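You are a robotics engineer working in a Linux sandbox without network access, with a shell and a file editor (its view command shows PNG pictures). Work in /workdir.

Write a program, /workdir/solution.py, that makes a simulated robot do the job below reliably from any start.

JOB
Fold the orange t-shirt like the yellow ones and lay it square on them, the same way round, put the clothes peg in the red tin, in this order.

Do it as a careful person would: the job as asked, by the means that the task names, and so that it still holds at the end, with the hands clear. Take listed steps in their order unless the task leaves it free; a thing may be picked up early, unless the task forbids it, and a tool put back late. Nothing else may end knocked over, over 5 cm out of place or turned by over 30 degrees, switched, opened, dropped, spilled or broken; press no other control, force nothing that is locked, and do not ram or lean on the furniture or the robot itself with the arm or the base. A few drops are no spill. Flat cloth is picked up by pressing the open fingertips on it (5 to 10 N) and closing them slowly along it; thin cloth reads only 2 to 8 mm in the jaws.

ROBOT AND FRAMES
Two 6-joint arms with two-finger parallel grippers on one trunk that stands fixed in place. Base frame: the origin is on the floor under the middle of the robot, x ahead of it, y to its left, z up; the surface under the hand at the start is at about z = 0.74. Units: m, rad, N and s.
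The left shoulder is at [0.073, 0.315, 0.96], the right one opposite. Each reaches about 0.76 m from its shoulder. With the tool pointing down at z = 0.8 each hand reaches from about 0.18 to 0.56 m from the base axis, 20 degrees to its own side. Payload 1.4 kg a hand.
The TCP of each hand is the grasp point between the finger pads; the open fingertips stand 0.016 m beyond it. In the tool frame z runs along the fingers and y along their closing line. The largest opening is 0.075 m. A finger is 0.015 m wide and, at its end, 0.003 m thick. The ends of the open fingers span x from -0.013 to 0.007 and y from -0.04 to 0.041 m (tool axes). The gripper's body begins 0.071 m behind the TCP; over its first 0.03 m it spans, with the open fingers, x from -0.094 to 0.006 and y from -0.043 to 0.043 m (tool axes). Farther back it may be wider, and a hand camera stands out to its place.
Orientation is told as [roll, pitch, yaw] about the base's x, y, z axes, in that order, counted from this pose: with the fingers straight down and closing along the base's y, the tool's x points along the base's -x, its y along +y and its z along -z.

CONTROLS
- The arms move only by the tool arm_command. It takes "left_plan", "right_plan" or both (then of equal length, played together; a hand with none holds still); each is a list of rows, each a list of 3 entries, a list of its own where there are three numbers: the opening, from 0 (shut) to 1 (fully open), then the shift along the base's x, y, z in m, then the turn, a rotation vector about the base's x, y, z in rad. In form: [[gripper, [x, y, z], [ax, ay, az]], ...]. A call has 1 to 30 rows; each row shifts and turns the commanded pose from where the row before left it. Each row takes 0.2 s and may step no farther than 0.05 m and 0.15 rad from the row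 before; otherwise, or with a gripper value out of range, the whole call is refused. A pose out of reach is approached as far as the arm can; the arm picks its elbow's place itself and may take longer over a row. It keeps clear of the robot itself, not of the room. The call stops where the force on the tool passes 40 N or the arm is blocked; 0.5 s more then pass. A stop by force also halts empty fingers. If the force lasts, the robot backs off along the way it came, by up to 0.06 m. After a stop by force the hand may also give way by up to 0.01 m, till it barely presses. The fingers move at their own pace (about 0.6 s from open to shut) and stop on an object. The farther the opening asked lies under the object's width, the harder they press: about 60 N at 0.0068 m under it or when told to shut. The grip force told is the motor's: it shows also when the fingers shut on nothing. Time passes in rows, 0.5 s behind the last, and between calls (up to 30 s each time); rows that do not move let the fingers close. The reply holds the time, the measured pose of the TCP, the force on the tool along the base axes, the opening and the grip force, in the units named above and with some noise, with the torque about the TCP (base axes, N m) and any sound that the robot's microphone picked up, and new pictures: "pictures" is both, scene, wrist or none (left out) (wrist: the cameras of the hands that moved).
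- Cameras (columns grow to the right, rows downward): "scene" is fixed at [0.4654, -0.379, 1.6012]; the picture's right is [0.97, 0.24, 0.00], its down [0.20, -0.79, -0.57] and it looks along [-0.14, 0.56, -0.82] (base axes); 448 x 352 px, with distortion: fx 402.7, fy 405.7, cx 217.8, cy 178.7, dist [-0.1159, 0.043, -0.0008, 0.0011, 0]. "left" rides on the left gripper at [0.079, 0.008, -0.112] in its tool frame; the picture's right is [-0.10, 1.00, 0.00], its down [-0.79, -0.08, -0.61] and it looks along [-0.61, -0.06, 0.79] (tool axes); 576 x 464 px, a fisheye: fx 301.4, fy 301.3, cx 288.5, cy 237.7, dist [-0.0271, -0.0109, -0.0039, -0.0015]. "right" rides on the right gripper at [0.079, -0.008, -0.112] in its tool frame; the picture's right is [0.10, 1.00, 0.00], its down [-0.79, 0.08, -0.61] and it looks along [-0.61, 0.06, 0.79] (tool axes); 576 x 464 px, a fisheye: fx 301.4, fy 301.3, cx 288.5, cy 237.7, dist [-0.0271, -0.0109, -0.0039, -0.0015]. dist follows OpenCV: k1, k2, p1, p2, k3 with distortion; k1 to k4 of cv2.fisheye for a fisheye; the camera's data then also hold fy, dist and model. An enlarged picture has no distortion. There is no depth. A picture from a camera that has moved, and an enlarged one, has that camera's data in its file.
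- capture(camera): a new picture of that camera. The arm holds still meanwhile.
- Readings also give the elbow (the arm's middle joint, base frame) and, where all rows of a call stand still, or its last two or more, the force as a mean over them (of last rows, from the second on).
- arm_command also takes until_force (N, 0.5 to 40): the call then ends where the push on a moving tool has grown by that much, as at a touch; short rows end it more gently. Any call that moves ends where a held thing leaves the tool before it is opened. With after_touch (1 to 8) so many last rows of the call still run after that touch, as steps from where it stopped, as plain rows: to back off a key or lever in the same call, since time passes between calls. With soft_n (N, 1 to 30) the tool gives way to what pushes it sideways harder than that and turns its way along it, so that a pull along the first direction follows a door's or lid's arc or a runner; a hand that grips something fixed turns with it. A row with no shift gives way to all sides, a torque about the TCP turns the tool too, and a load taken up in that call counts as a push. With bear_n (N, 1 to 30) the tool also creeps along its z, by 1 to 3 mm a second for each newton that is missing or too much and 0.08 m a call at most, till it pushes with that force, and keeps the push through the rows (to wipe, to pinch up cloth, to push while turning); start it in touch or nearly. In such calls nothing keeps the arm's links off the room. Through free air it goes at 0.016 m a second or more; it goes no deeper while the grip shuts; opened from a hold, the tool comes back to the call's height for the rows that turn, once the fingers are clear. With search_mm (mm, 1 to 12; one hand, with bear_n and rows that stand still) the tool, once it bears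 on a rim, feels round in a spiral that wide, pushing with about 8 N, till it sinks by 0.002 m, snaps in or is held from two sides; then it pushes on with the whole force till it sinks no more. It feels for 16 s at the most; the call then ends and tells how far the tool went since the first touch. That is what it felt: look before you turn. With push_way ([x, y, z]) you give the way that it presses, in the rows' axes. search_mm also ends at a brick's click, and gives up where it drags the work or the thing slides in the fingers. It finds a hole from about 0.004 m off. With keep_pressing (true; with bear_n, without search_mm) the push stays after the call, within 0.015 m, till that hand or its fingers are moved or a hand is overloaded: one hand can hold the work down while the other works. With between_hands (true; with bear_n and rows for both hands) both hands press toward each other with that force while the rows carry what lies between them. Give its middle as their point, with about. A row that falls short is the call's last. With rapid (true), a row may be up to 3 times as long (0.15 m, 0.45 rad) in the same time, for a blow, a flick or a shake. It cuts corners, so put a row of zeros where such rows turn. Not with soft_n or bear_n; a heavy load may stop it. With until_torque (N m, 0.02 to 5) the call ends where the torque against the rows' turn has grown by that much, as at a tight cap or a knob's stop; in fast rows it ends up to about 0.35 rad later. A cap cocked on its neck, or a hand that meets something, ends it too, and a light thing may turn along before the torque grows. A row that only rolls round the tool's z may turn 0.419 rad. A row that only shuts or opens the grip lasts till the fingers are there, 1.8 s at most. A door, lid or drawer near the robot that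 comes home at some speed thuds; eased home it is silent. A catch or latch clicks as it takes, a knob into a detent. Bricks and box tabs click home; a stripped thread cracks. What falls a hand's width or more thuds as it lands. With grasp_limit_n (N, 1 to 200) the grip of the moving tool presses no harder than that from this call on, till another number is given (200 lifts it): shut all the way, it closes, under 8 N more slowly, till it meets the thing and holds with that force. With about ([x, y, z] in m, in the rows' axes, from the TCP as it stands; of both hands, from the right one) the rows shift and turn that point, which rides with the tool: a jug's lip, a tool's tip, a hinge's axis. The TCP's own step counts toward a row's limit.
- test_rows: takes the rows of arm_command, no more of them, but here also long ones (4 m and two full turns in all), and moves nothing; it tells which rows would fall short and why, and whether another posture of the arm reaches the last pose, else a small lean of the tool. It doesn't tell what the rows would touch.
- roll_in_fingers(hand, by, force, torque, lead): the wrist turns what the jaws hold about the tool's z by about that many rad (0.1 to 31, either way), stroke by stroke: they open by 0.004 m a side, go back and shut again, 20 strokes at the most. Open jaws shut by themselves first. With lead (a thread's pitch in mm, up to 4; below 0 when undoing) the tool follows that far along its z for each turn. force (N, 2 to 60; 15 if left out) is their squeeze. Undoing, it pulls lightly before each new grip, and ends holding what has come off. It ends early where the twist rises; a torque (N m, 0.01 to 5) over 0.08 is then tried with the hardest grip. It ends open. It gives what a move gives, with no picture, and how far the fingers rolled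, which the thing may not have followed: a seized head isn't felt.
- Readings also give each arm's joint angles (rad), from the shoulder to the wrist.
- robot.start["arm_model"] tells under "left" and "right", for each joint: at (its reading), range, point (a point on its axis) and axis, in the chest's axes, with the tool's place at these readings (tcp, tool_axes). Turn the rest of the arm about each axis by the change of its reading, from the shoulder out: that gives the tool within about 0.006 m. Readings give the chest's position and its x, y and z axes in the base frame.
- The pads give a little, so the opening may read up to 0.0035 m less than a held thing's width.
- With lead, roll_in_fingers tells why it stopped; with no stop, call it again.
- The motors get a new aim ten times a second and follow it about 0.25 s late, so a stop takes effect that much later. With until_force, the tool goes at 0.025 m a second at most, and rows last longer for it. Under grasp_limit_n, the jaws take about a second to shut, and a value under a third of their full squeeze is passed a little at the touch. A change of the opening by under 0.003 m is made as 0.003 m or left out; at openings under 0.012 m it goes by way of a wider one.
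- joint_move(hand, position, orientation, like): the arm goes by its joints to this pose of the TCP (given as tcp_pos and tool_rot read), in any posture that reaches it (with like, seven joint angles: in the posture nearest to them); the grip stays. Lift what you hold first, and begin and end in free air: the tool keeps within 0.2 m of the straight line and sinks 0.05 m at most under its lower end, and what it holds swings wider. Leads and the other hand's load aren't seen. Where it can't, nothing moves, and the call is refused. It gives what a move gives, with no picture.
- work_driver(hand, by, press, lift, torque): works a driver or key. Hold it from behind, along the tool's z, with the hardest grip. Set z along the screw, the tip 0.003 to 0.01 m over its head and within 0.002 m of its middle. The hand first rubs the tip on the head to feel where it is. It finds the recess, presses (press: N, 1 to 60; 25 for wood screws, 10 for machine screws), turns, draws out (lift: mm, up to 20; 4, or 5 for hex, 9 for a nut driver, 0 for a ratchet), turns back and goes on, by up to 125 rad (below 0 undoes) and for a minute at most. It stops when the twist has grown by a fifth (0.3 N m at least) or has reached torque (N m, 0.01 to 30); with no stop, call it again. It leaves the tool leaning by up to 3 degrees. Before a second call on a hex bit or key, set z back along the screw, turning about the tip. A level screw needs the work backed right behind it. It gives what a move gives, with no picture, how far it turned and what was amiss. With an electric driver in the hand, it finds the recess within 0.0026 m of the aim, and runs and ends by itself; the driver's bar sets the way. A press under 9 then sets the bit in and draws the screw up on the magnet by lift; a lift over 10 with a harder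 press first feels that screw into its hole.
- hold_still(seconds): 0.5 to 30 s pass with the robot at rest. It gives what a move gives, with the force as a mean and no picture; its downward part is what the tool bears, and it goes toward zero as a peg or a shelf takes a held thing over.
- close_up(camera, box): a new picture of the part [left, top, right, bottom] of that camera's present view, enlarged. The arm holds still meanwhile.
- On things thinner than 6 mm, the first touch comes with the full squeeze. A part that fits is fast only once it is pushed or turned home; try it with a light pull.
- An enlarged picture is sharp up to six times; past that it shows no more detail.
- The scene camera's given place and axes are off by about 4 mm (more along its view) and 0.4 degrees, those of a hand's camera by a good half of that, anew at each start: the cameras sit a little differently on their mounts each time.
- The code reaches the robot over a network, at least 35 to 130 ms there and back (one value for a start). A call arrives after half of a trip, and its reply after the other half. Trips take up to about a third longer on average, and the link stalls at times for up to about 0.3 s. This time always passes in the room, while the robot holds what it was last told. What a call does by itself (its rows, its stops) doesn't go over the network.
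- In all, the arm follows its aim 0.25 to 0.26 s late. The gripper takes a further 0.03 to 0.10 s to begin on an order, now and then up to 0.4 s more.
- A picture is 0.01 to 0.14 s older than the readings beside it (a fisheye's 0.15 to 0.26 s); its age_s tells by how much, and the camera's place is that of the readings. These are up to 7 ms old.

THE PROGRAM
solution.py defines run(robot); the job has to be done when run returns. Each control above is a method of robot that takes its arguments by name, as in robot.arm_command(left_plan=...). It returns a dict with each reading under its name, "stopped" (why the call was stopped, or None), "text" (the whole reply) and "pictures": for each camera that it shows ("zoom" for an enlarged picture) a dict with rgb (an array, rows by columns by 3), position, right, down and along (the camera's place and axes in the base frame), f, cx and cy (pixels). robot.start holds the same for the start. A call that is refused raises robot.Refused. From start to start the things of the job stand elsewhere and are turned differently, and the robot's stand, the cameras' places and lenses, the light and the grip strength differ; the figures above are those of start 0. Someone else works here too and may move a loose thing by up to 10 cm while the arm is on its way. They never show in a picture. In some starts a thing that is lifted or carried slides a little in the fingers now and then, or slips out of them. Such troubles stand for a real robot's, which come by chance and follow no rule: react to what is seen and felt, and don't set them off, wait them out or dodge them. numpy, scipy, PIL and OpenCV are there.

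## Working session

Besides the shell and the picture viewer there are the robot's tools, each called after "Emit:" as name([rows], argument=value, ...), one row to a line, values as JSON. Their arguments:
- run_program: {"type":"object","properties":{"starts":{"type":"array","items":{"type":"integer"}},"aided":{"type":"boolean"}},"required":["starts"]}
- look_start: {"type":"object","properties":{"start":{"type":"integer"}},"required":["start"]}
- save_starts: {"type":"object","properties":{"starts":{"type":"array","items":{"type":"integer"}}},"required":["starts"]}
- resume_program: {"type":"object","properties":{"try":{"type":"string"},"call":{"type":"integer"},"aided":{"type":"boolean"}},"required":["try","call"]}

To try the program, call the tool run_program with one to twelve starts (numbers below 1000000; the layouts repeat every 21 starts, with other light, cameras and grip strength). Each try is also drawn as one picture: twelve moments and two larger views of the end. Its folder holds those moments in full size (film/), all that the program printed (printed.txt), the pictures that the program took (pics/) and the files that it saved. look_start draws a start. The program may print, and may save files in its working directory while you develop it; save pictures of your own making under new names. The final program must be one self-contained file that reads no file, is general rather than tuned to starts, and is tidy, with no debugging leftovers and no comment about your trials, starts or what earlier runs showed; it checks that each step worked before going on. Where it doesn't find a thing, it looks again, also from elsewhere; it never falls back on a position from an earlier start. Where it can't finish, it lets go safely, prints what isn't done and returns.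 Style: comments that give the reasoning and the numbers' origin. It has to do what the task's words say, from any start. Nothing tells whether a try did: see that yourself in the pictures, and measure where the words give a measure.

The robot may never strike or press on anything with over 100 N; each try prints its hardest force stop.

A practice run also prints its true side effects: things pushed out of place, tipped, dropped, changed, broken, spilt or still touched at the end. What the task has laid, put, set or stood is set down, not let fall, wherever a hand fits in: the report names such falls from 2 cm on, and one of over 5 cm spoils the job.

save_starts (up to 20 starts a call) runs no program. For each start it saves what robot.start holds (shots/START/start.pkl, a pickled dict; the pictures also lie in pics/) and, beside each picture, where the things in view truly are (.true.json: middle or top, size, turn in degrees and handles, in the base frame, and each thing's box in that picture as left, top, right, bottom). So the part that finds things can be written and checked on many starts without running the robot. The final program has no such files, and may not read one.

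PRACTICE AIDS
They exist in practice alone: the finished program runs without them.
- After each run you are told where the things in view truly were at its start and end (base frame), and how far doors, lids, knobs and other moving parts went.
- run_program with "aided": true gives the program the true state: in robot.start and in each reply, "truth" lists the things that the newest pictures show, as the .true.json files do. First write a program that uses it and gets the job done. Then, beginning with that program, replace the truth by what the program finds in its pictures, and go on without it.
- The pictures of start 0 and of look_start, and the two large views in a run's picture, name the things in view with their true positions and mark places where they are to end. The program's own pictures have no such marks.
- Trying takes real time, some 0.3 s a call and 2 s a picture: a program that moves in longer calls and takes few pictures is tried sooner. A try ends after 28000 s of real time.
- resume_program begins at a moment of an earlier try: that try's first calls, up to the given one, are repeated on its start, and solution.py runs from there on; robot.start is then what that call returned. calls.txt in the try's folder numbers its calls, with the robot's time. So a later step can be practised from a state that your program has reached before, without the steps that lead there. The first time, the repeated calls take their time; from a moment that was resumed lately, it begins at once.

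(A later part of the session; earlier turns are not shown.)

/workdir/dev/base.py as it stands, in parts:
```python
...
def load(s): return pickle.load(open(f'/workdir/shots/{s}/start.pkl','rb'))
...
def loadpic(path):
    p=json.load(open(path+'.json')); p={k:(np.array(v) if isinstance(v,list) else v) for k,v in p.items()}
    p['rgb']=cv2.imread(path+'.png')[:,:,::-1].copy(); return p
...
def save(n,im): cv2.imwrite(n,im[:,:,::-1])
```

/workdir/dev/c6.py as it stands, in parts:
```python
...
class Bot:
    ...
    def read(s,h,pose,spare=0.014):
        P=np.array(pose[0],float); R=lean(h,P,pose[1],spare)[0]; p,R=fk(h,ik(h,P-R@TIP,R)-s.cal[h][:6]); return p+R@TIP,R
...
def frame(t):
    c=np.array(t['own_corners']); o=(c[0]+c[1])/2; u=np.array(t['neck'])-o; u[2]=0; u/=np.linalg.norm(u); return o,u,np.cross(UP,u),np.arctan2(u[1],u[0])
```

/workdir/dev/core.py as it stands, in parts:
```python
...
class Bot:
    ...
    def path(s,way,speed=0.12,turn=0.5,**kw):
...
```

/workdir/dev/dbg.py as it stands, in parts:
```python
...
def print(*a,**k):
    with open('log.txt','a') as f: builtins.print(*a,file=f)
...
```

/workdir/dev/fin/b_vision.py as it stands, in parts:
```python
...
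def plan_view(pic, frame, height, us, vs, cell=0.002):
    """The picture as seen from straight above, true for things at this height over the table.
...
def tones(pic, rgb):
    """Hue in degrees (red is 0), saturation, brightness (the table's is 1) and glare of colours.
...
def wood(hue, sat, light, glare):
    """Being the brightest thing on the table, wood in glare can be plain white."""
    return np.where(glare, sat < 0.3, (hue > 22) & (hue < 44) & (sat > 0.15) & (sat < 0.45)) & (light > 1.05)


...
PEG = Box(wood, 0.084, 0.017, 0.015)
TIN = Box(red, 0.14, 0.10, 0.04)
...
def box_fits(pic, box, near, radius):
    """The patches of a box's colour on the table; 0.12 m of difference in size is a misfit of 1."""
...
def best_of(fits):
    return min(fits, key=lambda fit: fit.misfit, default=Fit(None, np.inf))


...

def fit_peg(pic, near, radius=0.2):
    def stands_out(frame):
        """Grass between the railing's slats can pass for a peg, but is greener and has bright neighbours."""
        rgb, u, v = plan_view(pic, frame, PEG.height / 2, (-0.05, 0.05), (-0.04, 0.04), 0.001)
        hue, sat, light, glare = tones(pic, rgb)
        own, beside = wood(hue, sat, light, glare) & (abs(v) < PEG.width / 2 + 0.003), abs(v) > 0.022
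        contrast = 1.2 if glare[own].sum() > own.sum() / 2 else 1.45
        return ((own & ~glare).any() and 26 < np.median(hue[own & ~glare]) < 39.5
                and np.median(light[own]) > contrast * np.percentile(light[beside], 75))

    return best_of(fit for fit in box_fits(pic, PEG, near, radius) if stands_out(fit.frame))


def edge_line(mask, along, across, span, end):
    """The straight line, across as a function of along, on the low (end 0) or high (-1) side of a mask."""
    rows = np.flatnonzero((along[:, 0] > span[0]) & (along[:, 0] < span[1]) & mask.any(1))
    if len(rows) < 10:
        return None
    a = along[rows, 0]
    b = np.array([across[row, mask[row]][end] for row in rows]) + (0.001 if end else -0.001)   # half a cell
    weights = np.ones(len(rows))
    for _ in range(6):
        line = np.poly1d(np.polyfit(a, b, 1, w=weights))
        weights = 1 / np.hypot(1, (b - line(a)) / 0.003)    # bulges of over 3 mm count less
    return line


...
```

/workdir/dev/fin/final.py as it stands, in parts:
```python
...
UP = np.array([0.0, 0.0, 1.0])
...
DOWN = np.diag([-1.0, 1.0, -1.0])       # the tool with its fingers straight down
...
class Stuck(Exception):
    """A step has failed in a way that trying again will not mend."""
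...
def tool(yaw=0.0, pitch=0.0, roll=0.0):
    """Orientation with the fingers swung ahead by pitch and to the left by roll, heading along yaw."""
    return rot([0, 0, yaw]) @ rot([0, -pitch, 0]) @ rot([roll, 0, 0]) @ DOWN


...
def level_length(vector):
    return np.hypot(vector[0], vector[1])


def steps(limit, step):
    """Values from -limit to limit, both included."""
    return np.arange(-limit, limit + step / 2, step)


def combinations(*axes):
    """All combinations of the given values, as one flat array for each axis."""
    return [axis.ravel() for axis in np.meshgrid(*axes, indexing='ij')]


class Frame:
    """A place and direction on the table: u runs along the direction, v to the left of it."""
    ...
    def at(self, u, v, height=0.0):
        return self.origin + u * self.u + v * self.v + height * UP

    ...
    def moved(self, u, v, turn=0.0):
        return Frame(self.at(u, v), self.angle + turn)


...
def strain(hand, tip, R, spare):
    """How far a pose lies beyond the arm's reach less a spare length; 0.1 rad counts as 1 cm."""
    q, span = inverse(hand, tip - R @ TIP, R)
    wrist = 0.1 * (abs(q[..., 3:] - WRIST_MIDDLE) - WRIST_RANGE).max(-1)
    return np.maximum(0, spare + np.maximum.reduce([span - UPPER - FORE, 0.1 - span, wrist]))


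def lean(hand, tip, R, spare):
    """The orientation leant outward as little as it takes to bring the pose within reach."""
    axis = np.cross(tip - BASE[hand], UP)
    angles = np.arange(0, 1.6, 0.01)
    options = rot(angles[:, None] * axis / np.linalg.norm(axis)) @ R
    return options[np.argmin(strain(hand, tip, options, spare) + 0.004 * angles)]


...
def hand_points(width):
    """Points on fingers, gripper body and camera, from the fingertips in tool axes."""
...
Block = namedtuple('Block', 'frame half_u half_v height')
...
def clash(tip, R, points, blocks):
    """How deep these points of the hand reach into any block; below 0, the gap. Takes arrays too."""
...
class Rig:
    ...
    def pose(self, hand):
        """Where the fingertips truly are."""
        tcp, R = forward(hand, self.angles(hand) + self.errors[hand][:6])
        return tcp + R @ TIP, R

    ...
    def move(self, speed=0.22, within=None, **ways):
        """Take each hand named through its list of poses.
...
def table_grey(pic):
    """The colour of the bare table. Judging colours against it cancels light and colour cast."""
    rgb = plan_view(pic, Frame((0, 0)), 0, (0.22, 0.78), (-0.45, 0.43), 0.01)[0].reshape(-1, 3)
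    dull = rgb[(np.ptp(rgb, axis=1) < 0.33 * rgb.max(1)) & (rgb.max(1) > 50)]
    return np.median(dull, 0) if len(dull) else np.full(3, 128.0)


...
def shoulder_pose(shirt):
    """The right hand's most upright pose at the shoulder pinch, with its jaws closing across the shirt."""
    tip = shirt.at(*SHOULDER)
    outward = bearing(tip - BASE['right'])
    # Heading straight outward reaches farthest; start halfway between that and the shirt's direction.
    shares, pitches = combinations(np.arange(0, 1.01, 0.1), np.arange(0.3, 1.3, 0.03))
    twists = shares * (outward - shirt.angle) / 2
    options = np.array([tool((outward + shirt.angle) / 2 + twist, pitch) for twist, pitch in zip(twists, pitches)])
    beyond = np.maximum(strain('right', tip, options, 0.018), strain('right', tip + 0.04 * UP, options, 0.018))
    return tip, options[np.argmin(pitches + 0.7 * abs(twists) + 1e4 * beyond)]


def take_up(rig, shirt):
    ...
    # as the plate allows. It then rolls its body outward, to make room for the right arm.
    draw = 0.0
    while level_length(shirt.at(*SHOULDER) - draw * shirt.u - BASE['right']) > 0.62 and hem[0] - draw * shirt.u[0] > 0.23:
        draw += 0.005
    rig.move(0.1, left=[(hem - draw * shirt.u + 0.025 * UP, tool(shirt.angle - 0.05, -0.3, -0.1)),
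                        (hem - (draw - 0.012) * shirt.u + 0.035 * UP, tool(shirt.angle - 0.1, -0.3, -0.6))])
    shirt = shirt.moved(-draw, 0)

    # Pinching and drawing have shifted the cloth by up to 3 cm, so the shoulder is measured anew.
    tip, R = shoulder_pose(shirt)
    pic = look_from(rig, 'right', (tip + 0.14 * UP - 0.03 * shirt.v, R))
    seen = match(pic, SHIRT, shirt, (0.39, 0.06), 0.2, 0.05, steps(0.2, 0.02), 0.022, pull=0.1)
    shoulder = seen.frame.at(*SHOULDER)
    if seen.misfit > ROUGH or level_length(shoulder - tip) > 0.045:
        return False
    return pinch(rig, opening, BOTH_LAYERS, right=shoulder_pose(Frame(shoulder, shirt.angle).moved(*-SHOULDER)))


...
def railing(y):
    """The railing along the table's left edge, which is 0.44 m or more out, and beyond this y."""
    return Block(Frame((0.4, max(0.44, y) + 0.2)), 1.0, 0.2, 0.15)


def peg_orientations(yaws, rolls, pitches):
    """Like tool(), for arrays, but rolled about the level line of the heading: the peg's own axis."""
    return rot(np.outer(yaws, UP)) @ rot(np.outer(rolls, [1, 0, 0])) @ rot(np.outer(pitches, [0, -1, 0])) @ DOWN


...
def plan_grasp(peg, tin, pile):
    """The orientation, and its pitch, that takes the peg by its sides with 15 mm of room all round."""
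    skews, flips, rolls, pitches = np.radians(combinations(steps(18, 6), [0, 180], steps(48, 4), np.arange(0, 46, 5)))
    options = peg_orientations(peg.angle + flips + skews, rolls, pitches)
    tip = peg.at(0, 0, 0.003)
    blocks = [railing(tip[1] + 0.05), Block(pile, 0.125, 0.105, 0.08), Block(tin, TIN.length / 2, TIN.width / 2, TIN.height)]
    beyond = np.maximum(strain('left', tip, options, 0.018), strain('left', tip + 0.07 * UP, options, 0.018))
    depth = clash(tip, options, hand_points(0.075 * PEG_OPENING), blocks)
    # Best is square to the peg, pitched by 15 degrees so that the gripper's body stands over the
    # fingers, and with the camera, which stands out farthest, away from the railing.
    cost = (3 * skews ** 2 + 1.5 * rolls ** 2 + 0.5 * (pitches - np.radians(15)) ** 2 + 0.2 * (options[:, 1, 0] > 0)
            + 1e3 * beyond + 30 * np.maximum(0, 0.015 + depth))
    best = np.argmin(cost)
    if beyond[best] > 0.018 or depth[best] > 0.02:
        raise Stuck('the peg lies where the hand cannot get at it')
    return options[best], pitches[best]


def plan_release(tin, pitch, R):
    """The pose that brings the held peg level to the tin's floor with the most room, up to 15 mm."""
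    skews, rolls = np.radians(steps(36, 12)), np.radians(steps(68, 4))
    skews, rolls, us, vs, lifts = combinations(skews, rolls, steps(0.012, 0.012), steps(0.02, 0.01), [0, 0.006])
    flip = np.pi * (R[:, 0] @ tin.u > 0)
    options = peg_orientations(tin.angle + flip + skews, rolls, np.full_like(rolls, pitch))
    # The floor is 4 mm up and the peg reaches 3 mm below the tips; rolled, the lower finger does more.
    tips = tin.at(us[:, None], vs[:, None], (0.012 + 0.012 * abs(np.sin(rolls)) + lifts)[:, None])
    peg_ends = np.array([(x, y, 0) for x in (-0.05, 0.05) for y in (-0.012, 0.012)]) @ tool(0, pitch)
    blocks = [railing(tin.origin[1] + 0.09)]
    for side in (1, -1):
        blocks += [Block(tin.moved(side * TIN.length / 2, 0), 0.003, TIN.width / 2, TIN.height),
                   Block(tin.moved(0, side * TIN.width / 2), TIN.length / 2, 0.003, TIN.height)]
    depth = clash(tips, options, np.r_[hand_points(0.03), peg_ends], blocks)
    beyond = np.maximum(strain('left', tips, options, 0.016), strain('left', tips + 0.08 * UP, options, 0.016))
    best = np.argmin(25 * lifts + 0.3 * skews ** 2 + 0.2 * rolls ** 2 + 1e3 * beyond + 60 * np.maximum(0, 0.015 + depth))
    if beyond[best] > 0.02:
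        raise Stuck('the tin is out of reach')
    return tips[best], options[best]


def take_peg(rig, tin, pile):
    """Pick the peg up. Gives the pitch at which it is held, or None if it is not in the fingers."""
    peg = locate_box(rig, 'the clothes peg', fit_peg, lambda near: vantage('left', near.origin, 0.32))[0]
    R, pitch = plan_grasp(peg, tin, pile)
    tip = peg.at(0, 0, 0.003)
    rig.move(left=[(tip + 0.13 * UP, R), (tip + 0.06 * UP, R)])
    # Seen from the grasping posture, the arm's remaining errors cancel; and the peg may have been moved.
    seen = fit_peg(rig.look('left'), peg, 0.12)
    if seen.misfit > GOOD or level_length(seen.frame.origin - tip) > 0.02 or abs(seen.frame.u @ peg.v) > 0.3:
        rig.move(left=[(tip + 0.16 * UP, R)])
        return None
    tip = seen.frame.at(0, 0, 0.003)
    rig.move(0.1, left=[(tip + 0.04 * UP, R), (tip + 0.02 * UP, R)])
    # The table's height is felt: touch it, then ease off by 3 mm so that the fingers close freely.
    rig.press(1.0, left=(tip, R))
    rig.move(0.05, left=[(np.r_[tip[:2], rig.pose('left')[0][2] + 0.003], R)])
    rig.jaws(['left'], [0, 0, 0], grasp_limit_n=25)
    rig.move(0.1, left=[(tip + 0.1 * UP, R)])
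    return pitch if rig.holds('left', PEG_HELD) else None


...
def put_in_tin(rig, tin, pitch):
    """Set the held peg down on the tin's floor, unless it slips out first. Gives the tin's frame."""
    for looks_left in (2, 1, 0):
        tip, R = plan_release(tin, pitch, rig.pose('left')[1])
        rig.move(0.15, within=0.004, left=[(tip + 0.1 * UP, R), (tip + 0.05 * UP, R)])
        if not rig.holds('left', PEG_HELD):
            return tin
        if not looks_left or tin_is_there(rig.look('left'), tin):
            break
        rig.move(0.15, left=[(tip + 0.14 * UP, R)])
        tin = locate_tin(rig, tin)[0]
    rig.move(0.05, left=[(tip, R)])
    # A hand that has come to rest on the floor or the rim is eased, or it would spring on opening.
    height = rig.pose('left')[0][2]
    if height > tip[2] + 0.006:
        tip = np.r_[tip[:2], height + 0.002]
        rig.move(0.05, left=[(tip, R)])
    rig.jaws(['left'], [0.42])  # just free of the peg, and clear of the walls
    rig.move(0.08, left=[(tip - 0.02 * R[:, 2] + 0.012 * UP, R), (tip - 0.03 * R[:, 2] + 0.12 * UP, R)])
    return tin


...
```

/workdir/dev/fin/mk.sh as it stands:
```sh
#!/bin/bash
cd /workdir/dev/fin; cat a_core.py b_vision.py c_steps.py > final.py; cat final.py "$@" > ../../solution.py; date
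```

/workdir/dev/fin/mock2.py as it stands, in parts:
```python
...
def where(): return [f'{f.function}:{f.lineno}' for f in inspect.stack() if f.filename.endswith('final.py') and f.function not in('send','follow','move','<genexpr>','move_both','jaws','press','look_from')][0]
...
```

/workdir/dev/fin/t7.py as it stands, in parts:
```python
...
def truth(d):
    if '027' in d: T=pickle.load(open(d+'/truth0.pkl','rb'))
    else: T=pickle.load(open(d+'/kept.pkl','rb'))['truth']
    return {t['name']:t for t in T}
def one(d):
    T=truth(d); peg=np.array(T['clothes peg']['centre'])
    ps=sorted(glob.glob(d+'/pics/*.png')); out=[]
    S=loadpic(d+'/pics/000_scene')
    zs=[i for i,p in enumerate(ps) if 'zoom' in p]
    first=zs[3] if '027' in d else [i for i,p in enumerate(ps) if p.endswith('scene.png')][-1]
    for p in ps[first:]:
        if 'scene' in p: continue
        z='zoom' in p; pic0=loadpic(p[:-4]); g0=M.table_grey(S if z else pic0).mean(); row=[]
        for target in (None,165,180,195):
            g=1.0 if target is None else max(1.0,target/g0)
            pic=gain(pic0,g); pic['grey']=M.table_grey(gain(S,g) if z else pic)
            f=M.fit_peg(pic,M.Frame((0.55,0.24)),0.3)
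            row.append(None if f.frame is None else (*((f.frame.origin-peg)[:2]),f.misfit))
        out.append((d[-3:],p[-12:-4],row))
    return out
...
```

View /workdir/dev/o.png

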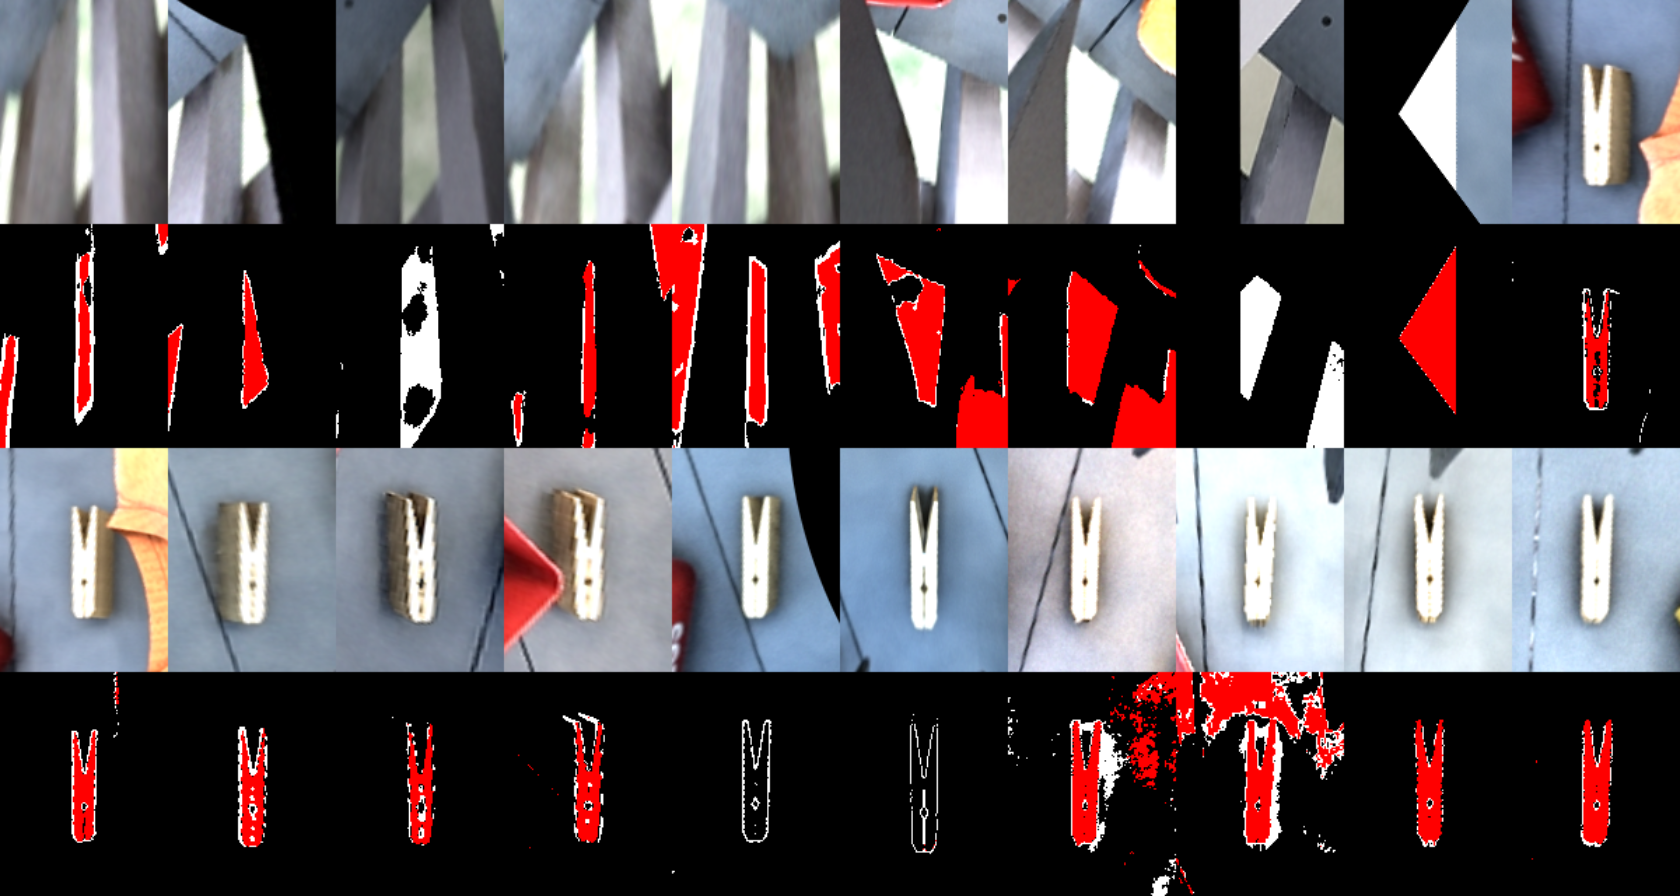

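```bash
cd /workdir/dev/fin; python3 - <<'E'
s=open('b_vision.py').read()
a=s.index('def fit_peg(pic'); b=s.index('def edge_line')
s=s[:a]+'''def fit_peg(pic, near, radius=0.2):
    def between_slats(frame):
        """The bright gaps of the railing can pass for a peg; being upright, they point at the camera."""
        sight = frame.origin - pic['position']
        at_edge = frame.origin[0] > 0.75 or frame.origin[1] > 0.43
        return at_edge and abs(sight @ frame.v) < 0.3 * abs(sight @ frame.u)

    def stands_out(frame):
        """A pale part of a shirt has neighbours as bright as itself; the peg is 1.4 to 2 times as bright."""
        rgb, u, v = plan_view(pic, frame, PEG.height / 2, (-0.05, 0.05), (-0.04, 0.04), 0.001)
        hue, sat, light, glare = tones(pic, rgb)
        own, beside = wood(hue, sat, light, glare) & (abs(v) < PEG.width / 2), abs(v) > 0.022
        return own.any() and np.median(light[own]) > 1.2 * np.percentile(light[beside], 75)

    fits = box_fits(pic, PEG, near, radius)
    return best_of(fit for fit in fits if not between_slats(fit.frame) and stands_out(fit.frame))


'''+s[b:]
s=s.replace("return np.where(glare, sat < 0.3, (hue > 22) & (hue < 44) & (sat > 0.15) & (sat < 0.45)) & (light > 1.05)","return (glare | (hue > 22) & (hue < 44) & (sat > 0.15)) & (sat < 0.45) & (light > 1.05)")
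open('b_vision.py','w').write(s)

s=open('c_steps.py').read()
a=s.index('def plan_release'); b=s.index('def take_peg')
s=s[:a]+'''def plan_release(tin, pitch, R):
    """The pose that brings the held peg lowest into the tin, with room for it and for the fingers.

    A far tin is reached only with the hand rolled over, its lower finger just above the near rim.
    The peg may then also dip by 10 degrees, which lets the hand stand more upright.
    """
    skews, rolls, dips, us, vs, lifts = combinations(
        np.radians(steps(36, 12)), np.radians(steps(60, 3)), np.radians([0, 10]),
        steps(0.012, 0.012), steps(0.02, 0.01), [0, 0.006, 0.012])
    flip = np.pi * (R[:, 0] @ tin.u > 0)
    options = peg_orientations(tin.angle + flip + skews, rolls, pitch - dips)
    # The floor is 4 mm up and the peg reaches 3 mm below the tips; rolled, the lower finger does more.
    heights = 0.012 + 0.012 * abs(np.sin(rolls)) + 0.02 * dips + lifts
    tips = tin.at(us[:, None], vs[:, None], heights[:, None])
    # The walls, 3 mm thick, are taken as 40 mm so that the depth of a clash with them tells.
    half_u, half_v = TIN.length / 2 + 0.017, TIN.width / 2 + 0.017
    blocks = [railing(tin.origin[1] + 0.09)]
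    for side in (1, -1):
        blocks += [Block(tin.moved(side * half_u, 0), 0.02, half_v + 0.02, TIN.height),
                   Block(tin.moved(0, side * half_v), half_u + 0.02, 0.02, TIN.height)]
    peg_ends = np.array([(x, y, 0) for x in (-0.045, 0.045) for y in (-0.009, 0.009)]) @ tool(0, pitch)
    hand, peg = (clash(tips, options, points, blocks) for points in (hand_points(0.03), peg_ends))
    beyond = strain_rising('left', tips, options, 0.016, 0.08)
    # The peg must not land on the rim, whereas a finger that touches it merely stops the soft arm.
    crowding = 60 * np.maximum(0, 0.017 + peg) + 40 * np.maximum(0, hand) + 10 * np.maximum(0, 0.015 + hand)
    best = np.argmin(25 * lifts + 0.3 * skews ** 2 + 0.2 * rolls ** 2 + 2 * dips ** 2 + crowding + 1e3 * beyond)
    if beyond[best] > 0.02:
        raise Stuck('the tin is out of reach')
    return tips[best], options[best]


'''+s[b:]
s=s.replace("beyond = np.maximum(strain('left', tip, options, 0.018), strain('left', tip + 0.07 * UP, options, 0.018))","beyond = strain_rising('left', tip, options, 0.018, 0.07)")
s=s.replace("beyond = np.maximum(strain('right', tip, options, 0.018), strain('right', tip + 0.04 * UP, options, 0.018))","beyond = strain_rising('right', tip, options, 0.018, 0.04)")
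s=s.replace("""    rig.move(0.08, left=[(tip - 0.02 * R[:, 2] + 0.012 * UP, R), (tip - 0.03 * R[:, 2] + 0.12 * UP, R)])
""","""    # Straight up first: a finger drawn back over the rim would drag the tin along.
    tip = rig.pose('left')[0]
    rig.move(0.08, left=[(tip + 0.04 * UP, R), (tip - 0.03 * R[:, 2] + 0.12 * UP, R)])
""")
s=s.replace("level_length(shoulder - tip) > 0.045","level_length(shoulder - tip) > 0.065")
s=s.replace("have shifted the cloth by up to 3 cm, so","shift and turn the cloth, by up to 5 cm here, so")
open('c_steps.py','w').write(s)

s=open('a_core.py').read()
s=s.replace('''def lean(hand''','''def strain_rising(hand, tip, R, spare, rise):
    """The strain of a pose from which the hand has to rise straight up."""
    return np.maximum(strain(hand, tip, R, spare), strain(hand, tip + rise * UP, R, spare))


def lean(hand''')
open('a_core.py','w').write(s)
E
./mk.sh w1.py
sed -i 's/for target in (None,165,180,195):/for g in (1.0,1.15,1.3,1.5):/; /g=1.0 if target is None/d' t7.py
cat > t8.py <<'E'
import sys,pickle,glob,time; sys.path.insert(0,'..')
from base import truth
from final import *
for s in range(21):
    T={t['name']:t for t in truth(s)}
    tin=Frame(T['peg tin']['top'],np.radians(T['peg tin']['yaw'])); peg=Frame(T['clothes peg']['centre'],np.radians(T['clothes peg']['yaw']))
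    pile=Frame(T['folded yellow t-shirt']['centre'],np.radians(T['folded yellow t-shirt']['yaw']+90))
    R,pitch=plan_grasp(peg,tin,pile); t=time.time()
    tip,R=plan_release(tin,pitch,R)
    print(s,tin.origin[:2].round(3),T['peg tin']['yaw'],'p',round(np.degrees(pitch)),'|',((tip-tin.origin)*1e3).round(),np.degrees(Rotation.from_matrix(R@DOWN).as_euler('xyz')).round(),round(time.time()-t,2))
E
python3 t8.py; python3 t7.py final;python3 - <<'E'
import pickle,numpy as np
R=pickle.load(open('final_peg.pkl','rb'))
f=lambda x:'-' if x is None else '(%d,%d,%.2f)'%(x[0]*1e3,x[1]*1e3,x[2])
for s,p,row in R:
    if any(x and x[2]<.22 and np.hypot(*x[:2])>=0.035 for x in row) or (row[0] and row[0][2]<.22 and not(row[2] and row[2][2]<.22)): print(s,p,*map(f,row))
E
```

```text
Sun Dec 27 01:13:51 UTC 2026
0 [0.615 0.255] -107.0 p 5 | [10. -3. 15.] [-15.  -5.  86.] 0.47
1 [0.653 0.319] -67.0 p 35 | [ 9.  4. 21.] [-29. -22. 113.] 0.28
2 [0.693 0.199] -83.0 p 35 | [10.  1. 23.] [-39. -20. 100.] 0.28
3 [0.592 0.255] -65.0 p 5 | [ 9.  4. 14.] [-12.  -5. 104.] 0.29
4 [0.668 0.339] -112.0 p 30 | [19. -7. 17.] [-27. -27.  81.] 0.34
5 [0.635 0.218] -68.0 p 15 | [ 9.  4. 20.] [-21.  -5. 102.] 0.34
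6 [0.637 0.212] -99.0 p 15 | [20. -3. 17.] [-25. -14.  87.] 0.4
7 [0.736 0.279] -86.0 p 20 | [10.  1. 24.] [-42.  -7. 101.] 0.28
8 [0.667 0.286] -72.0 p 25 | [10.  3. 18.] [-32. -21. 109.] 0.28
9 [0.643 0.215] -57.0 p 30 | [-7. 10. 16.] [-24. -28.  99.] 0.29
10 [0.586 0.319] -68.0 p 15 | [ 9.  4. 14.] [ -9. -15. 102.] 0.29
11 [0.679 0.31 ] -94.0 p 15 | [20. -1. 18.] [-31. -13.  94.] 0.38
12 [0.628 0.169] -65.0 p 20 | [ 0.  0. 20.] [-21.  -9.  95.] 0.33
13 [0.697 0.346] -128.0 p 5 | [-7. -9. 24.] [-30.  -4.  91.] 0.31
14 [0.688 0.339] -56.0 p 0 | [ 8.  6. 18.] [-30.   0. 112.] 0.27
15 [0.69  0.288] -114.0 p 15 | [ 9. -4. 18.] [-31. -13.  86.] 0.26
16 [0.59  0.252] -64.0 p 15 | [ 9.  4. 19.] [-15.  -5. 105.] 0.28
17 [0.752 0.306] -78.0 p 35 | [ 0.  0. 36.] [-48. -17. 108.] 0.28
18 [0.672 0.353] -88.0 p 10 | [10.  0. 21.] [ 30.   0. -76.] 0.29
19 [0.669 0.301] -98.0 p 15 | [20. -3. 18.] [-31. -13.  90.] 0.29
20 [0.62  0.365] -119.0 p 5 | [ 0.  0. 15.] [-15.  -5.  86.] 0.26
0 good 163 rough 2 far good 52 far rough 72 of 382
1 good 151 rough 8 far good 56 far rough 69 of 382
2 good 150 rough 5 far good 34 far rough 69 of 382
3 good 134 rough 3 far good 24 far rough 61 of 382
106 132_zoom (121,-24,0.12) (121,-24,0.12) (121,-24,0.12) -
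107 109_left (40,-13,0.34) (40,-13,0.34) (42,5,0.07) (42,7,0.07)
108 126_zoom (107,43,0.55) (287,-46,0.15) (287,-46,0.15) (287,-46,0.14)
108 132_left (151,-12,0.12) (151,-12,0.13) (151,-12,0.13) -
110 109_left (256,318,0.06) (260,319,0.06) (4,-3,0.06) (4,-3,0.06)
110 142_left (176,62,0.24) (174,67,0.17) (4,308,0.31) -
110 148_zoom (166,51,0.04) (166,51,0.04) (165,51,0.04) (165,52,0.04)
112 132_zoom (197,-70,0.22) (196,-70,0.20) - -
112 138_left - (225,-72,0.42) (224,-82,0.19) -
112 145_left - - (-20,-64,0.48) (-37,-57,0.22)
119 106_left (-8,3,0.05) (-7,4,0.06) (-7,4,0.07) (-111,128,0.05)
119 130_zoom (213,97,0.10) - - -
119 137_left (217,78,0.55) (217,78,0.54) (-130,-14,0.51) (-109,125,0.07)
119 152_zoom (212,98,0.09) - - -
121 146_left (146,-53,0.09) (146,-53,0.09) - -
121 172_zoom (136,-59,0.08) (136,-59,0.08) - -
121 178_left (143,-54,0.08) (143,-54,0.08) - -
121 182_left (136,-49,0.05) (136,-49,0.05) - -
122 100_zoom (-12,0,0.10) (-19,-20,0.41) (-19,-20,0.42) -
122 108_zoom (-12,0,0.11) (-19,-19,0.41) (-18,-19,0.56) -
125 131_left (121,10,0.49) (120,10,0.49) (127,24,0.22) (127,25,0.20)
125 132_zoom (127,36,0.14) (126,35,0.16) (126,36,0.14) -
125 139_left (128,33,0.18) (129,33,0.18) (129,33,0.18) (-106,18,0.37)
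125 151_left (129,35,0.15) (129,35,0.15) (129,35,0.14) (130,35,0.13)
125 154_left (126,41,0.08) (126,41,0.08) (126,41,0.08) (125,42,0.08)
210 114_zoom (-77,102,0.10) (-77,102,0.10) (-77,102,0.10) -
210 117_left (-55,89,0.07) (-55,89,0.07) (-55,89,0.07) (-55,89,0.08)
210 121_left (-52,91,0.07) (-52,91,0.07) (-52,91,0.07) (-52,91,0.07)
210 140_left (111,-76,0.06) (111,-76,0.06) - -
212 108_left (42,12,0.06) (42,12,0.06) (42,12,0.07) (42,12,0.06)
214 100_zoom (-23,10,0.20) (-19,-2,0.58) (-18,-7,0.52) -
214 104_zoom (-24,12,0.17) (-19,-3,0.57) - -
218 132_zoom (128,29,0.16) (128,29,0.16) - -
219 102_zoom (-9,7,0.11) (266,-213,0.12) (-8,12,0.21) (-9,12,0.21)
219 106_zoom (-10,7,0.12) (266,-209,0.05) (-9,12,0.21) (-9,12,0.21)
219 120_zoom (-69,51,0.40) (266,-206,0.01) (-69,51,0.40) -
219 134_zoom (127,26,0.15) (127,25,0.13) - -
221 134_left (159,49,0.13) - - -
224 132_left (203,108,0.13) (203,108,0.13) (203,108,0.13) -
224 133_zoom (215,106,0.07) (215,106,0.07) (215,106,0.07) -
226 101_zoom (-12,12,0.14) (-9,21,0.40) (-7,27,0.51) -
226 128_zoom (112,-64,0.55) (290,-46,0.14) (290,-46,0.14) (290,-46,0.14)
226 133_left (137,-51,0.16) (137,-51,0.16) - -
226 134_zoom (120,-39,0.18) (290,-46,0.14) (290,-46,0.14) (290,-46,0.14)
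230 115_zoom (-49,-69,0.04) (-49,-69,0.04) (-49,-69,0.04) (-49,-69,0.04)
230 118_left (-49,-67,0.01) (-49,-67,0.01) (-49,-67,0.01) (-49,-67,0.01)
230 122_left (-39,-64,0.09) (-39,-64,0.09) (-39,-64,0.09) (-39,-64,0.08)
230 142_left (125,28,0.03) (124,28,0.03) (124,28,0.03) -
230 143_zoom (113,32,0.14) (113,32,0.14) (113,32,0.13) -
300 100_zoom (-4,-1,0.07) (238,260,0.07) (-4,-1,0.07) (-4,-1,0.08)
300 118_left (214,95,0.17) (214,95,0.16) (214,95,0.16) (214,95,0.16)
300 122_zoom (237,262,0.11) (237,262,0.11) - (-148,185,0.35)
301 125_zoom (173,-25,0.09) (172,-25,0.10) (172,-25,0.09) -
301 129_left (205,-33,0.11) (205,-33,0.11) (206,-33,0.11) -
302 101_left (-4,6,0.11) (-8,7,0.17) - -
302 119_left (161,201,0.22) (161,202,0.20) (161,203,0.23) (161,201,0.22)
302 124_zoom (127,38,0.14) (126,40,0.16) (126,40,0.16) (-206,122,0.29)
302 127_left (134,47,0.14) (134,47,0.14) - -
303 124_zoom (244,-234,0.12) (141,0,0.17) - -
303 127_left (152,2,0.14) (152,2,0.14) (152,2,0.14) (152,1,0.13)
304 095_zoom (-11,5,0.09) (259,-255,0.08) (-11,5,0.09) (-11,5,0.10)
304 099_left (1,1,0.15) (-2,-5,0.32) (236,245,0.56) (230,246,0.49)
304 123_zoom - (259,-254,0.06) - -
304 127_left (146,99,0.08) (146,99,0.08) (146,99,0.08) -
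305 120_left (180,217,0.37) (180,217,0.37) (180,217,0.37) (181,206,0.20)
305 125_zoom (153,56,0.09) - - -
305 129_left (157,54,0.15) (157,54,0.15) - -
306 096_zoom (-9,13,0.09) (242,-400,0.14) (-8,14,0.10) (-10,13,0.13)
306 104_left (-8,1,0.11) (-8,1,0.11) (-8,1,0.11) (-140,-97,0.02)
306 118_left (189,-21,0.14) (189,-20,0.14) (189,-20,0.14) (190,-20,0.14)
306 124_zoom (97,-175,0.10) (98,-173,0.12) (98,-174,0.13) (-241,-162,0.17)
306 127_left (100,-185,0.13) - - -
307 131_zoom (2,-8,0.18) (2,-8,0.18) (2,-5,0.23) (2,-3,0.25)
307 155_left (151,79,0.18) (151,78,0.18) - -
308 098_left (-14,6,0.08) (-14,6,0.08) - -
308 102_left (-10,7,0.12) (-9,7,0.13) (-112,91,0.08) (158,135,0.44)
308 112_left (-12,7,0.06) (-11,8,0.08) (-108,97,0.04) -
308 116_left (-16,7,0.15) (-16,7,0.13) - -
308 126_left (-8,11,0.14) (-108,101,0.05) (-116,100,0.15) -
309 126_zoom (169,38,0.15) - - -
309 130_left (194,39,0.12) - - -
310 124_zoom (127,-46,0.16) (127,-47,0.14) - -
310 127_left (125,-44,0.15) - - -
311 100_zoom (7,-1,0.01) (8,-1,0.03) - -
311 104_zoom (7,-1,0.01) (7,-1,0.03) - -
311 134_left (207,-22,0.08) (207,-22,0.08) - -
```

```bash
cd /workdir/dev/fin; cat > t9.py <<'E'
import sys,pickle,glob; sys.path.insert(0,'..')
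from base import loadpic,save
from final import *
from multiprocessing import Pool
def gain(p,g): return dict(p,rgb=np.clip(p['rgb']*g,0,255).astype(np.uint8))
def truth(d):
    if '027' in d: T=pickle.load(open(d+'/truth0.pkl','rb'))
    else: T=pickle.load(open(d+'/kept.pkl','rb'))['truth']
    return {t['name']:t for t in T}
def one(d):
    T=truth(d); peg=np.array(T['clothes peg']['centre']); tin=np.array(T['peg tin']['top'])
    pegs=[peg]+{'210':[peg+[-.055,.089,0]],'230':[peg+[-.049,-.067,0]],'212':[peg+[.042,.012,0]],'107':[peg+[.042,.005,0]]}.get(d[-3:],[])
    ps=sorted(glob.glob(d+'/pics/*.png')); out=[]
    S=loadpic(d+'/pics/000_scene')
    zs=[i for i,p in enumerate(ps) if 'zoom' in p]
    first=zs[3] if '027' in d else [i for i,p in enumerate(ps) if p.endswith('scene.png')][-1]
    for p in ps[first:]:
        if 'scene' in p: continue
        z='zoom' in p; pic0=loadpic(p[:-4])
        for g in (1.0,1.15,1.3):
            pic=gain(pic0,g); pic['grey']=table_grey(gain(S,g) if z else pic)
            for f in box_fits(pic,PEG,Frame((0.55,0.24)),0.3):
                lab='peg' if min(level_length(f.frame.origin-q) for q in pegs)<0.032 else 'tin' if level_length(f.frame.origin-tin)<0.07 else 'no'
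                rgb,u,v=plan_view(pic,f.frame,0.012,(-0.07,0.0701),(-0.045,0.0451),0.001)
                s=f.frame.origin-pic['position']
                out.append(dict(s=d[-3:],p=p[-12:-4],g=g,lab=lab,m=f.misfit,xy=f.frame.origin[:2],rgb=rgb,grey=pic['grey'],rad=abs(s@f.frame.v)/abs(s@f.frame.u)))
    return out
with Pool(2) as p: R=sum(p.map(one,sorted(glob.glob('/workdir/runs/02[567]_start*'))),[])
pickle.dump(R,open('cand.pkl','wb'))
import collections; print(collections.Counter((r['lab'],r['m']<.22) for r in R))
E
python3 t9.py
cat > t10.py <<'E'
import sys,pickle; sys.path.insert(0,'..')
from base import save
from final import *
R=pickle.load(open('cand.pkl','rb'))
u,v=np.meshgrid(np.arange(-0.07,0.0701,0.001),np.arange(-0.045,0.0451,0.001),indexing='ij')
for r in R:
    h,s,l,gl=tones(r,r['rgb'])
    own=wood(h,s,l,gl)&(abs(v)<0.0085)&(abs(u)<0.05)
    ring=((abs(v)>0.022)|(abs(u)>0.055))
    r['con']=np.median(l[own])/max(np.percentile(l[ring],75),.01) if own.any() else 0
    med=np.median(l[ring])
    r['table']=((s<0.2)&(abs(l/max(med,.01)-1)<0.3)&(l>0.45))[ring].mean()
    r['sat']=np.median(s[own]) if own.any() else 0
    o2=wood(h,s,l,gl)&(abs(v)<0.012)&(abs(u)<0.05)&~gl
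    r['hue']=np.median(h[o2]) if o2.any() else 0
    r['hue2']=np.median(h[own]) if own.any() else 0
for lab in ('peg','no'):
  for good in (1,0):
    X=[r for r in R if r['lab']==lab and (r['m']<.22)==good]
    print(lab,good,len(X))
    for k in ('con','table','sat','hue','hue2'): print('   ',k,np.percentile([r[k] for r in X],[0,2,10,25,50,75,90,98,100]).round(2))
X=sorted([r for r in R if r['lab']=='no' and r['m']<.22 and r['con']>1.2],key=lambda r:-r['table'])[:18]
Y=sorted([r for r in R if r['lab']=='peg' and r['m']<.22],key=lambda r:r['table'])[:18]
for r in X+Y: print(r['s'],r['p'],r['g'],r['xy'].round(2),*[f'{k} {r[k]:.2f}' for k in ('m','con','table','hue','rad')])
save('../o.png',np.vstack([np.hstack([r['rgb'] for r in Z]) for Z in (X,Y)]))
E
python3 t10.py
```

```text
Counter({('no', np.False_): 1405, ('peg', np.True_): 501, ('tin', np.False_): 237, ('no', np.True_): 213, ('tin', np.True_): 172, ('peg', np.False_): 30})
peg 1 501
    con [0.96 1.21 1.49 1.65 1.83 2.   2.17 2.52 2.96]
    table [0.28 0.61 0.73 0.85 0.91 0.96 0.98 0.99 1.  ]
    sat [0.01 0.02 0.12 0.18 0.23 0.28 0.32 0.35 0.4 ]
    hue [22.8  29.01 30.74 31.68 32.97 34.62 36.39 38.75 40.71]
    hue2 [-23.37  22.45  28.94  31.08  32.96  36.02  42.23 159.8  216.36]
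peg 0 30
    con [1.33 1.42 1.5  1.59 1.72 1.86 2.04 2.27 2.28]
    table [0.19 0.2  0.38 0.67 0.77 0.83 0.92 0.95 0.96]
    sat [0.03 0.06 0.11 0.16 0.2  0.23 0.34 0.36 0.36]
    hue [29.41 29.49 29.68 32.02 33.32 35.01 36.98 39.09 39.11]
    hue2 [25.54 25.91 26.46 29.65 33.11 35.28 44.64 68.76 96.4 ]
no 1 213
    con [0.62 0.75 0.82 1.   1.03 1.42 1.82 2.01 2.26]
    table [0.   0.   0.   0.04 0.41 0.65 0.94 0.97 0.99]
    sat [0.05 0.07 0.15 0.18 0.22 0.36 0.41 0.43 0.44]
    hue [ 0.    0.    0.   24.37 29.63 36.45 40.23 41.5  41.97]
    hue2 [-11.3   23.    24.48  27.73  32.99  39.01  41.3   45.06  49.14]
no 0 1405
    con [0.51 0.78 0.91 1.   1.03 1.27 1.63 2.02 2.9 ]
    table [0.   0.   0.   0.01 0.35 0.56 0.74 0.93 1.  ]
    sat [0.01 0.09 0.16 0.19 0.24 0.38 0.42 0.44 0.44]
    hue [ 0.    0.   22.51 25.73 32.31 38.83 41.2  42.41 43.87]
    hue2 [ -8.52  22.83  24.88  29.23  34.25  39.31  41.62  47.8  109.73]
110 123_left 1.3 [0.61 0.46] m 0.10 con 1.89 table 0.71 hue 39.98 rad 0.04
108 105_zoom 1.15 [0.39 0.49] m 0.21 con 1.23 table 0.71 hue 40.59 rad 0.02
110 154_left 1.15 [0.62 0.47] m 0.21 con 1.66 table 0.70 hue 41.35 rad 0.00
110 154_left 1.0 [0.62 0.48] m 0.13 con 1.66 table 0.70 hue 40.54 rad 0.04
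110 154_left 1.3 [0.62 0.48] m 0.17 con 1.62 table 0.70 hue 41.03 rad 0.02
110 142_left 1.3 [0.62 0.47] m 0.19 con 1.66 table 0.70 hue 41.59 rad 0.05
108 108_left 1.3 [0.63 0.49] m 0.07 con 1.42 table 0.69 hue 40.07 rad 0.12
110 142_left 1.0 [0.62 0.47] m 0.19 con 1.65 table 0.69 hue 40.68 rad 0.01
110 142_left 1.15 [0.62 0.48] m 0.15 con 1.63 table 0.69 hue 40.20 rad 0.01
110 139_left 1.3 [0.63 0.48] m 0.14 con 1.57 table 0.67 hue 40.82 rad 0.02
110 139_left 1.0 [0.63 0.48] m 0.15 con 1.52 table 0.67 hue 39.41 rad 0.02
108 108_left 1.15 [0.63 0.49] m 0.11 con 1.39 table 0.67 hue 41.26 rad 0.07
110 139_left 1.15 [0.63 0.48] m 0.09 con 1.54 table 0.66 hue 40.24 rad 0.02
110 151_left 1.15 [0.65 0.49] m 0.09 con 1.51 table 0.65 hue 39.50 rad 0.02
300 104_left 1.3 [0.72 0.46] m 0.20 con 1.95 table 0.61 hue 37.89 rad 0.00
108 112_left 1.3 [0.66 0.47] m 0.09 con 1.61 table 0.61 hue 38.69 rad 0.03
110 135_left 1.0 [0.64 0.49] m 0.17 con 1.49 table 0.60 hue 40.20 rad 0.02
110 135_left 1.3 [0.64 0.49] m 0.17 con 1.49 table 0.60 hue 39.84 rad 0.02
107 109_left 1.3 [0.57 0.4 ] m 0.07 con 1.62 table 0.28 hue 34.21 rad 1.27
106 106_left 1.0 [0.54 0.36] m 0.22 con 2.96 table 0.48 hue 31.97 rad 4.85
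107 110_zoom 1.15 [0.52 0.41] m 0.13 con 2.00 table 0.52 hue 35.08 rad 0.68
107 110_zoom 1.0 [0.52 0.41] m 0.13 con 1.99 table 0.52 hue 35.15 rad 0.68
107 110_zoom 1.3 [0.52 0.41] m 0.14 con 1.94 table 0.52 hue 35.85 rad 0.68
106 106_left 1.3 [0.54 0.36] m 0.13 con 2.91 table 0.54 hue 32.66 rad 5.93
106 106_left 1.15 [0.54 0.36] m 0.13 con 2.94 table 0.55 hue 32.36 rad 5.76
112 102_left 1.15 [0.55 0.33] m 0.10 con 2.23 table 0.55 hue 34.87 rad 7.74
112 102_left 1.3 [0.55 0.33] m 0.10 con 2.01 table 0.55 hue 35.90 rad 7.75
112 102_left 1.0 [0.55 0.33] m 0.10 con 2.31 table 0.55 hue 35.13 rad 7.75
125 103_left 1.15 [0.5  0.34] m 0.08 con 2.27 table 0.61 hue 30.76 rad 2.84
122 103_left 1.0 [0.56 0.35] m 0.17 con 1.82 table 0.62 hue 32.54 rad 1.21
210 114_zoom 1.3 [0.44 0.44] m 0.10 con 1.79 table 0.63 hue 32.54 rad 2.14
210 114_zoom 1.0 [0.44 0.44] m 0.10 con 2.07 table 0.64 hue 33.72 rad 2.14
210 114_zoom 1.15 [0.44 0.44] m 0.10 con 1.97 table 0.64 hue 33.15 rad 2.14
122 103_left 1.15 [0.56 0.35] m 0.16 con 1.83 table 0.64 hue 31.76 rad 1.21
125 103_left 1.0 [0.5  0.34] m 0.08 con 2.27 table 0.64 hue 30.41 rad 2.84
125 103_left 1.3 [0.5  0.34] m 0.08 con 2.27 table 0.64 hue 31.44 rad 2.95
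```

View /workdir/dev/o.png

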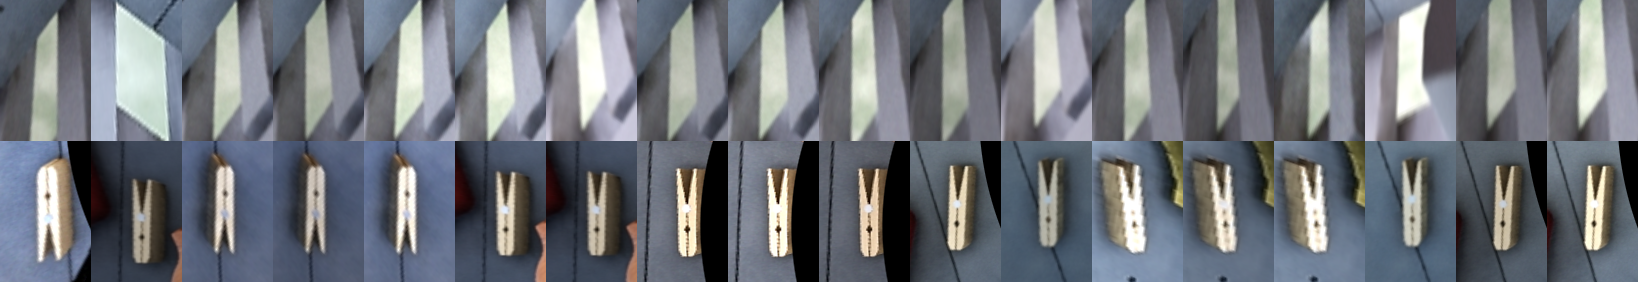

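```bash
cd /workdir/dev/fin; python3 - <<'E'
s=open('t10.py').read()
s=s[:s.index("for lab in ('peg','no')")]+'''
def slat(r): return (r['xy'][0]>0.75 or r['xy'][1]>0.43) and r['rad']<0.3
X=sorted([r for r in R if r['lab']=='no' and r['m']<.22 and r['con']>1.2 and not slat(r)],key=lambda r:-r['table'])[:36]
for r in X: print(r['s'],r['p'],r['g'],r['xy'].round(2),*[f'{k} {r[k]:.2f}' for k in ('m','con','table','hue','sat','rad')])
for t in (0,0.3,0.4,0.45,0.5,0.6):
  print(t,[sum(1 for r in R if r['lab']==lab and (r['m']<.22)==g and r['con']>1.2 and not slat(r) and r['table']>t) for lab in ('peg','no') for g in (1,0)])
X+=X[-1:]*(36-len(X))
save('../o.png',np.vstack([np.hstack([r['rgb'] for r in Z]) for Z in (X[:18],X[18:])]))
'''
open('t11.py','w').write(s)
E
python3 t11.py
```

```text
110 109_left 1.3 [0.51 0.46] m 0.21 con 1.61 table 0.55 hue 41.36 sat 0.19 rad 0.71
308 136_left 1.0 [0.35 0.23] m 0.01 con 1.42 table 0.52 hue 27.14 sat 0.40 rad 0.83
308 112_left 1.0 [0.37 0.23] m 0.14 con 1.25 table 0.49 hue 26.64 sat 0.34 rad 0.94
108 112_left 1.0 [0.49 0.48] m 0.16 con 1.35 table 0.47 hue 41.87 sat 0.19 rad 0.73
308 112_left 1.15 [0.36 0.24] m 0.18 con 1.37 table 0.47 hue 25.09 sat 0.41 rad 0.97
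308 136_left 1.15 [0.36 0.44] m 0.17 con 1.42 table 0.46 hue 24.18 sat 0.41 rad 0.37
219 120_zoom 1.15 [0.78 0.02] m 0.01 con 1.78 table 0.46 hue 0.00 sat 0.07 rad 0.62
300 122_zoom 1.15 [0.77 0.01] m 0.18 con 1.98 table 0.46 hue 0.00 sat 0.14 rad 1.04
219 106_zoom 1.15 [0.78 0.01] m 0.05 con 1.79 table 0.46 hue 0.00 sat 0.07 rad 0.62
219 102_zoom 1.15 [0.78 0.01] m 0.12 con 1.79 table 0.45 hue 0.00 sat 0.07 rad 0.63
303 124_zoom 1.0 [ 0.76 -0.01] m 0.12 con 2.02 table 0.45 hue 27.35 sat 0.15 rad 1.67
304 123_zoom 1.15 [ 0.74 -0.02] m 0.06 con 1.86 table 0.44 hue 31.38 sat 0.16 rad 19.93
304 095_zoom 1.15 [ 0.74 -0.02] m 0.08 con 1.83 table 0.43 hue 31.38 sat 0.16 rad 21.66
110 109_left 1.0 [0.76 0.48] m 0.06 con 1.43 table 0.43 hue 41.04 sat 0.19 rad 0.31
304 100_zoom 1.15 [ 0.74 -0.02] m 0.11 con 1.86 table 0.43 hue 31.62 sat 0.16 rad 24.44
308 126_left 1.15 [0.37 0.35] m 0.05 con 1.30 table 0.42 hue 29.35 sat 0.43 rad 0.09
308 112_left 1.3 [0.37 0.35] m 0.04 con 1.30 table 0.42 hue 30.86 sat 0.42 rad 0.17
110 109_left 1.15 [0.76 0.48] m 0.06 con 1.41 table 0.41 hue 40.56 sat 0.19 rad 0.30
308 102_left 1.3 [0.37 0.34] m 0.08 con 1.23 table 0.41 hue 34.58 sat 0.42 rad 0.01
306 096_zoom 1.15 [ 0.76 -0.02] m 0.14 con 1.75 table 0.39 hue 0.00 sat 0.07 rad 30.16
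308 126_left 1.3 [0.37 0.35] m 0.15 con 1.21 table 0.39 hue 34.77 sat 0.39 rad 0.00
306 124_zoom 1.15 [ 0.76 -0.03] m 0.19 con 1.76 table 0.38 hue 0.00 sat 0.07 rad 22.83
308 136_left 1.3 [0.36 0.35] m 0.17 con 1.25 table 0.38 hue 0.00 sat 0.42 rad 0.03
306 101_zoom 1.15 [ 0.76 -0.03] m 0.20 con 1.75 table 0.38 hue 0.00 sat 0.07 rad 22.03
221 105_zoom 1.3 [0.36 0.42] m 0.13 con 1.24 table 0.26 hue 25.48 sat 0.43 rad 0.76
306 104_left 1.3 [0.37 0.18] m 0.22 con 1.28 table 0.25 hue 27.30 sat 0.41 rad 0.44
300 122_zoom 1.0 [0.72 0.47] m 0.11 con 1.90 table 0.22 hue 35.79 sat 0.22 rad 0.32
300 122_zoom 1.15 [0.72 0.47] m 0.11 con 1.89 table 0.22 hue 36.45 sat 0.22 rad 0.32
300 096_zoom 1.0 [0.72 0.47] m 0.11 con 1.68 table 0.21 hue 35.76 sat 0.22 rad 0.32
300 096_zoom 1.15 [0.73 0.46] m 0.07 con 1.83 table 0.20 hue 36.44 sat 0.22 rad 0.32
309 121_left 1.0 [0.77 0.33] m 0.16 con 1.21 table 0.19 hue 36.50 sat 0.39 rad 0.47
309 121_left 1.15 [0.77 0.33] m 0.16 con 1.22 table 0.19 hue 37.06 sat 0.39 rad 0.47
309 121_left 1.3 [0.77 0.33] m 0.16 con 1.22 table 0.19 hue 36.34 sat 0.39 rad 0.47
300 100_zoom 1.0 [0.72 0.47] m 0.11 con 1.86 table 0.17 hue 35.65 sat 0.22 rad 0.32
300 100_zoom 1.15 [0.72 0.47] m 0.07 con 1.89 table 0.16 hue 36.39 sat 0.22 rad 0.32
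306 118_left 1.3 [0.71 0.36] m 0.14 con 1.52 table 0.06 hue 37.89 sat 0.25 rad 0.25
0 [492, 30, 45, 263]
0.3 [491, 28, 24, 210]
0.4 [491, 26, 19, 189]
0.45 [491, 26, 10, 148]
0.5 [490, 23, 2, 104]
0.6 [482, 23, 0, 44]
```

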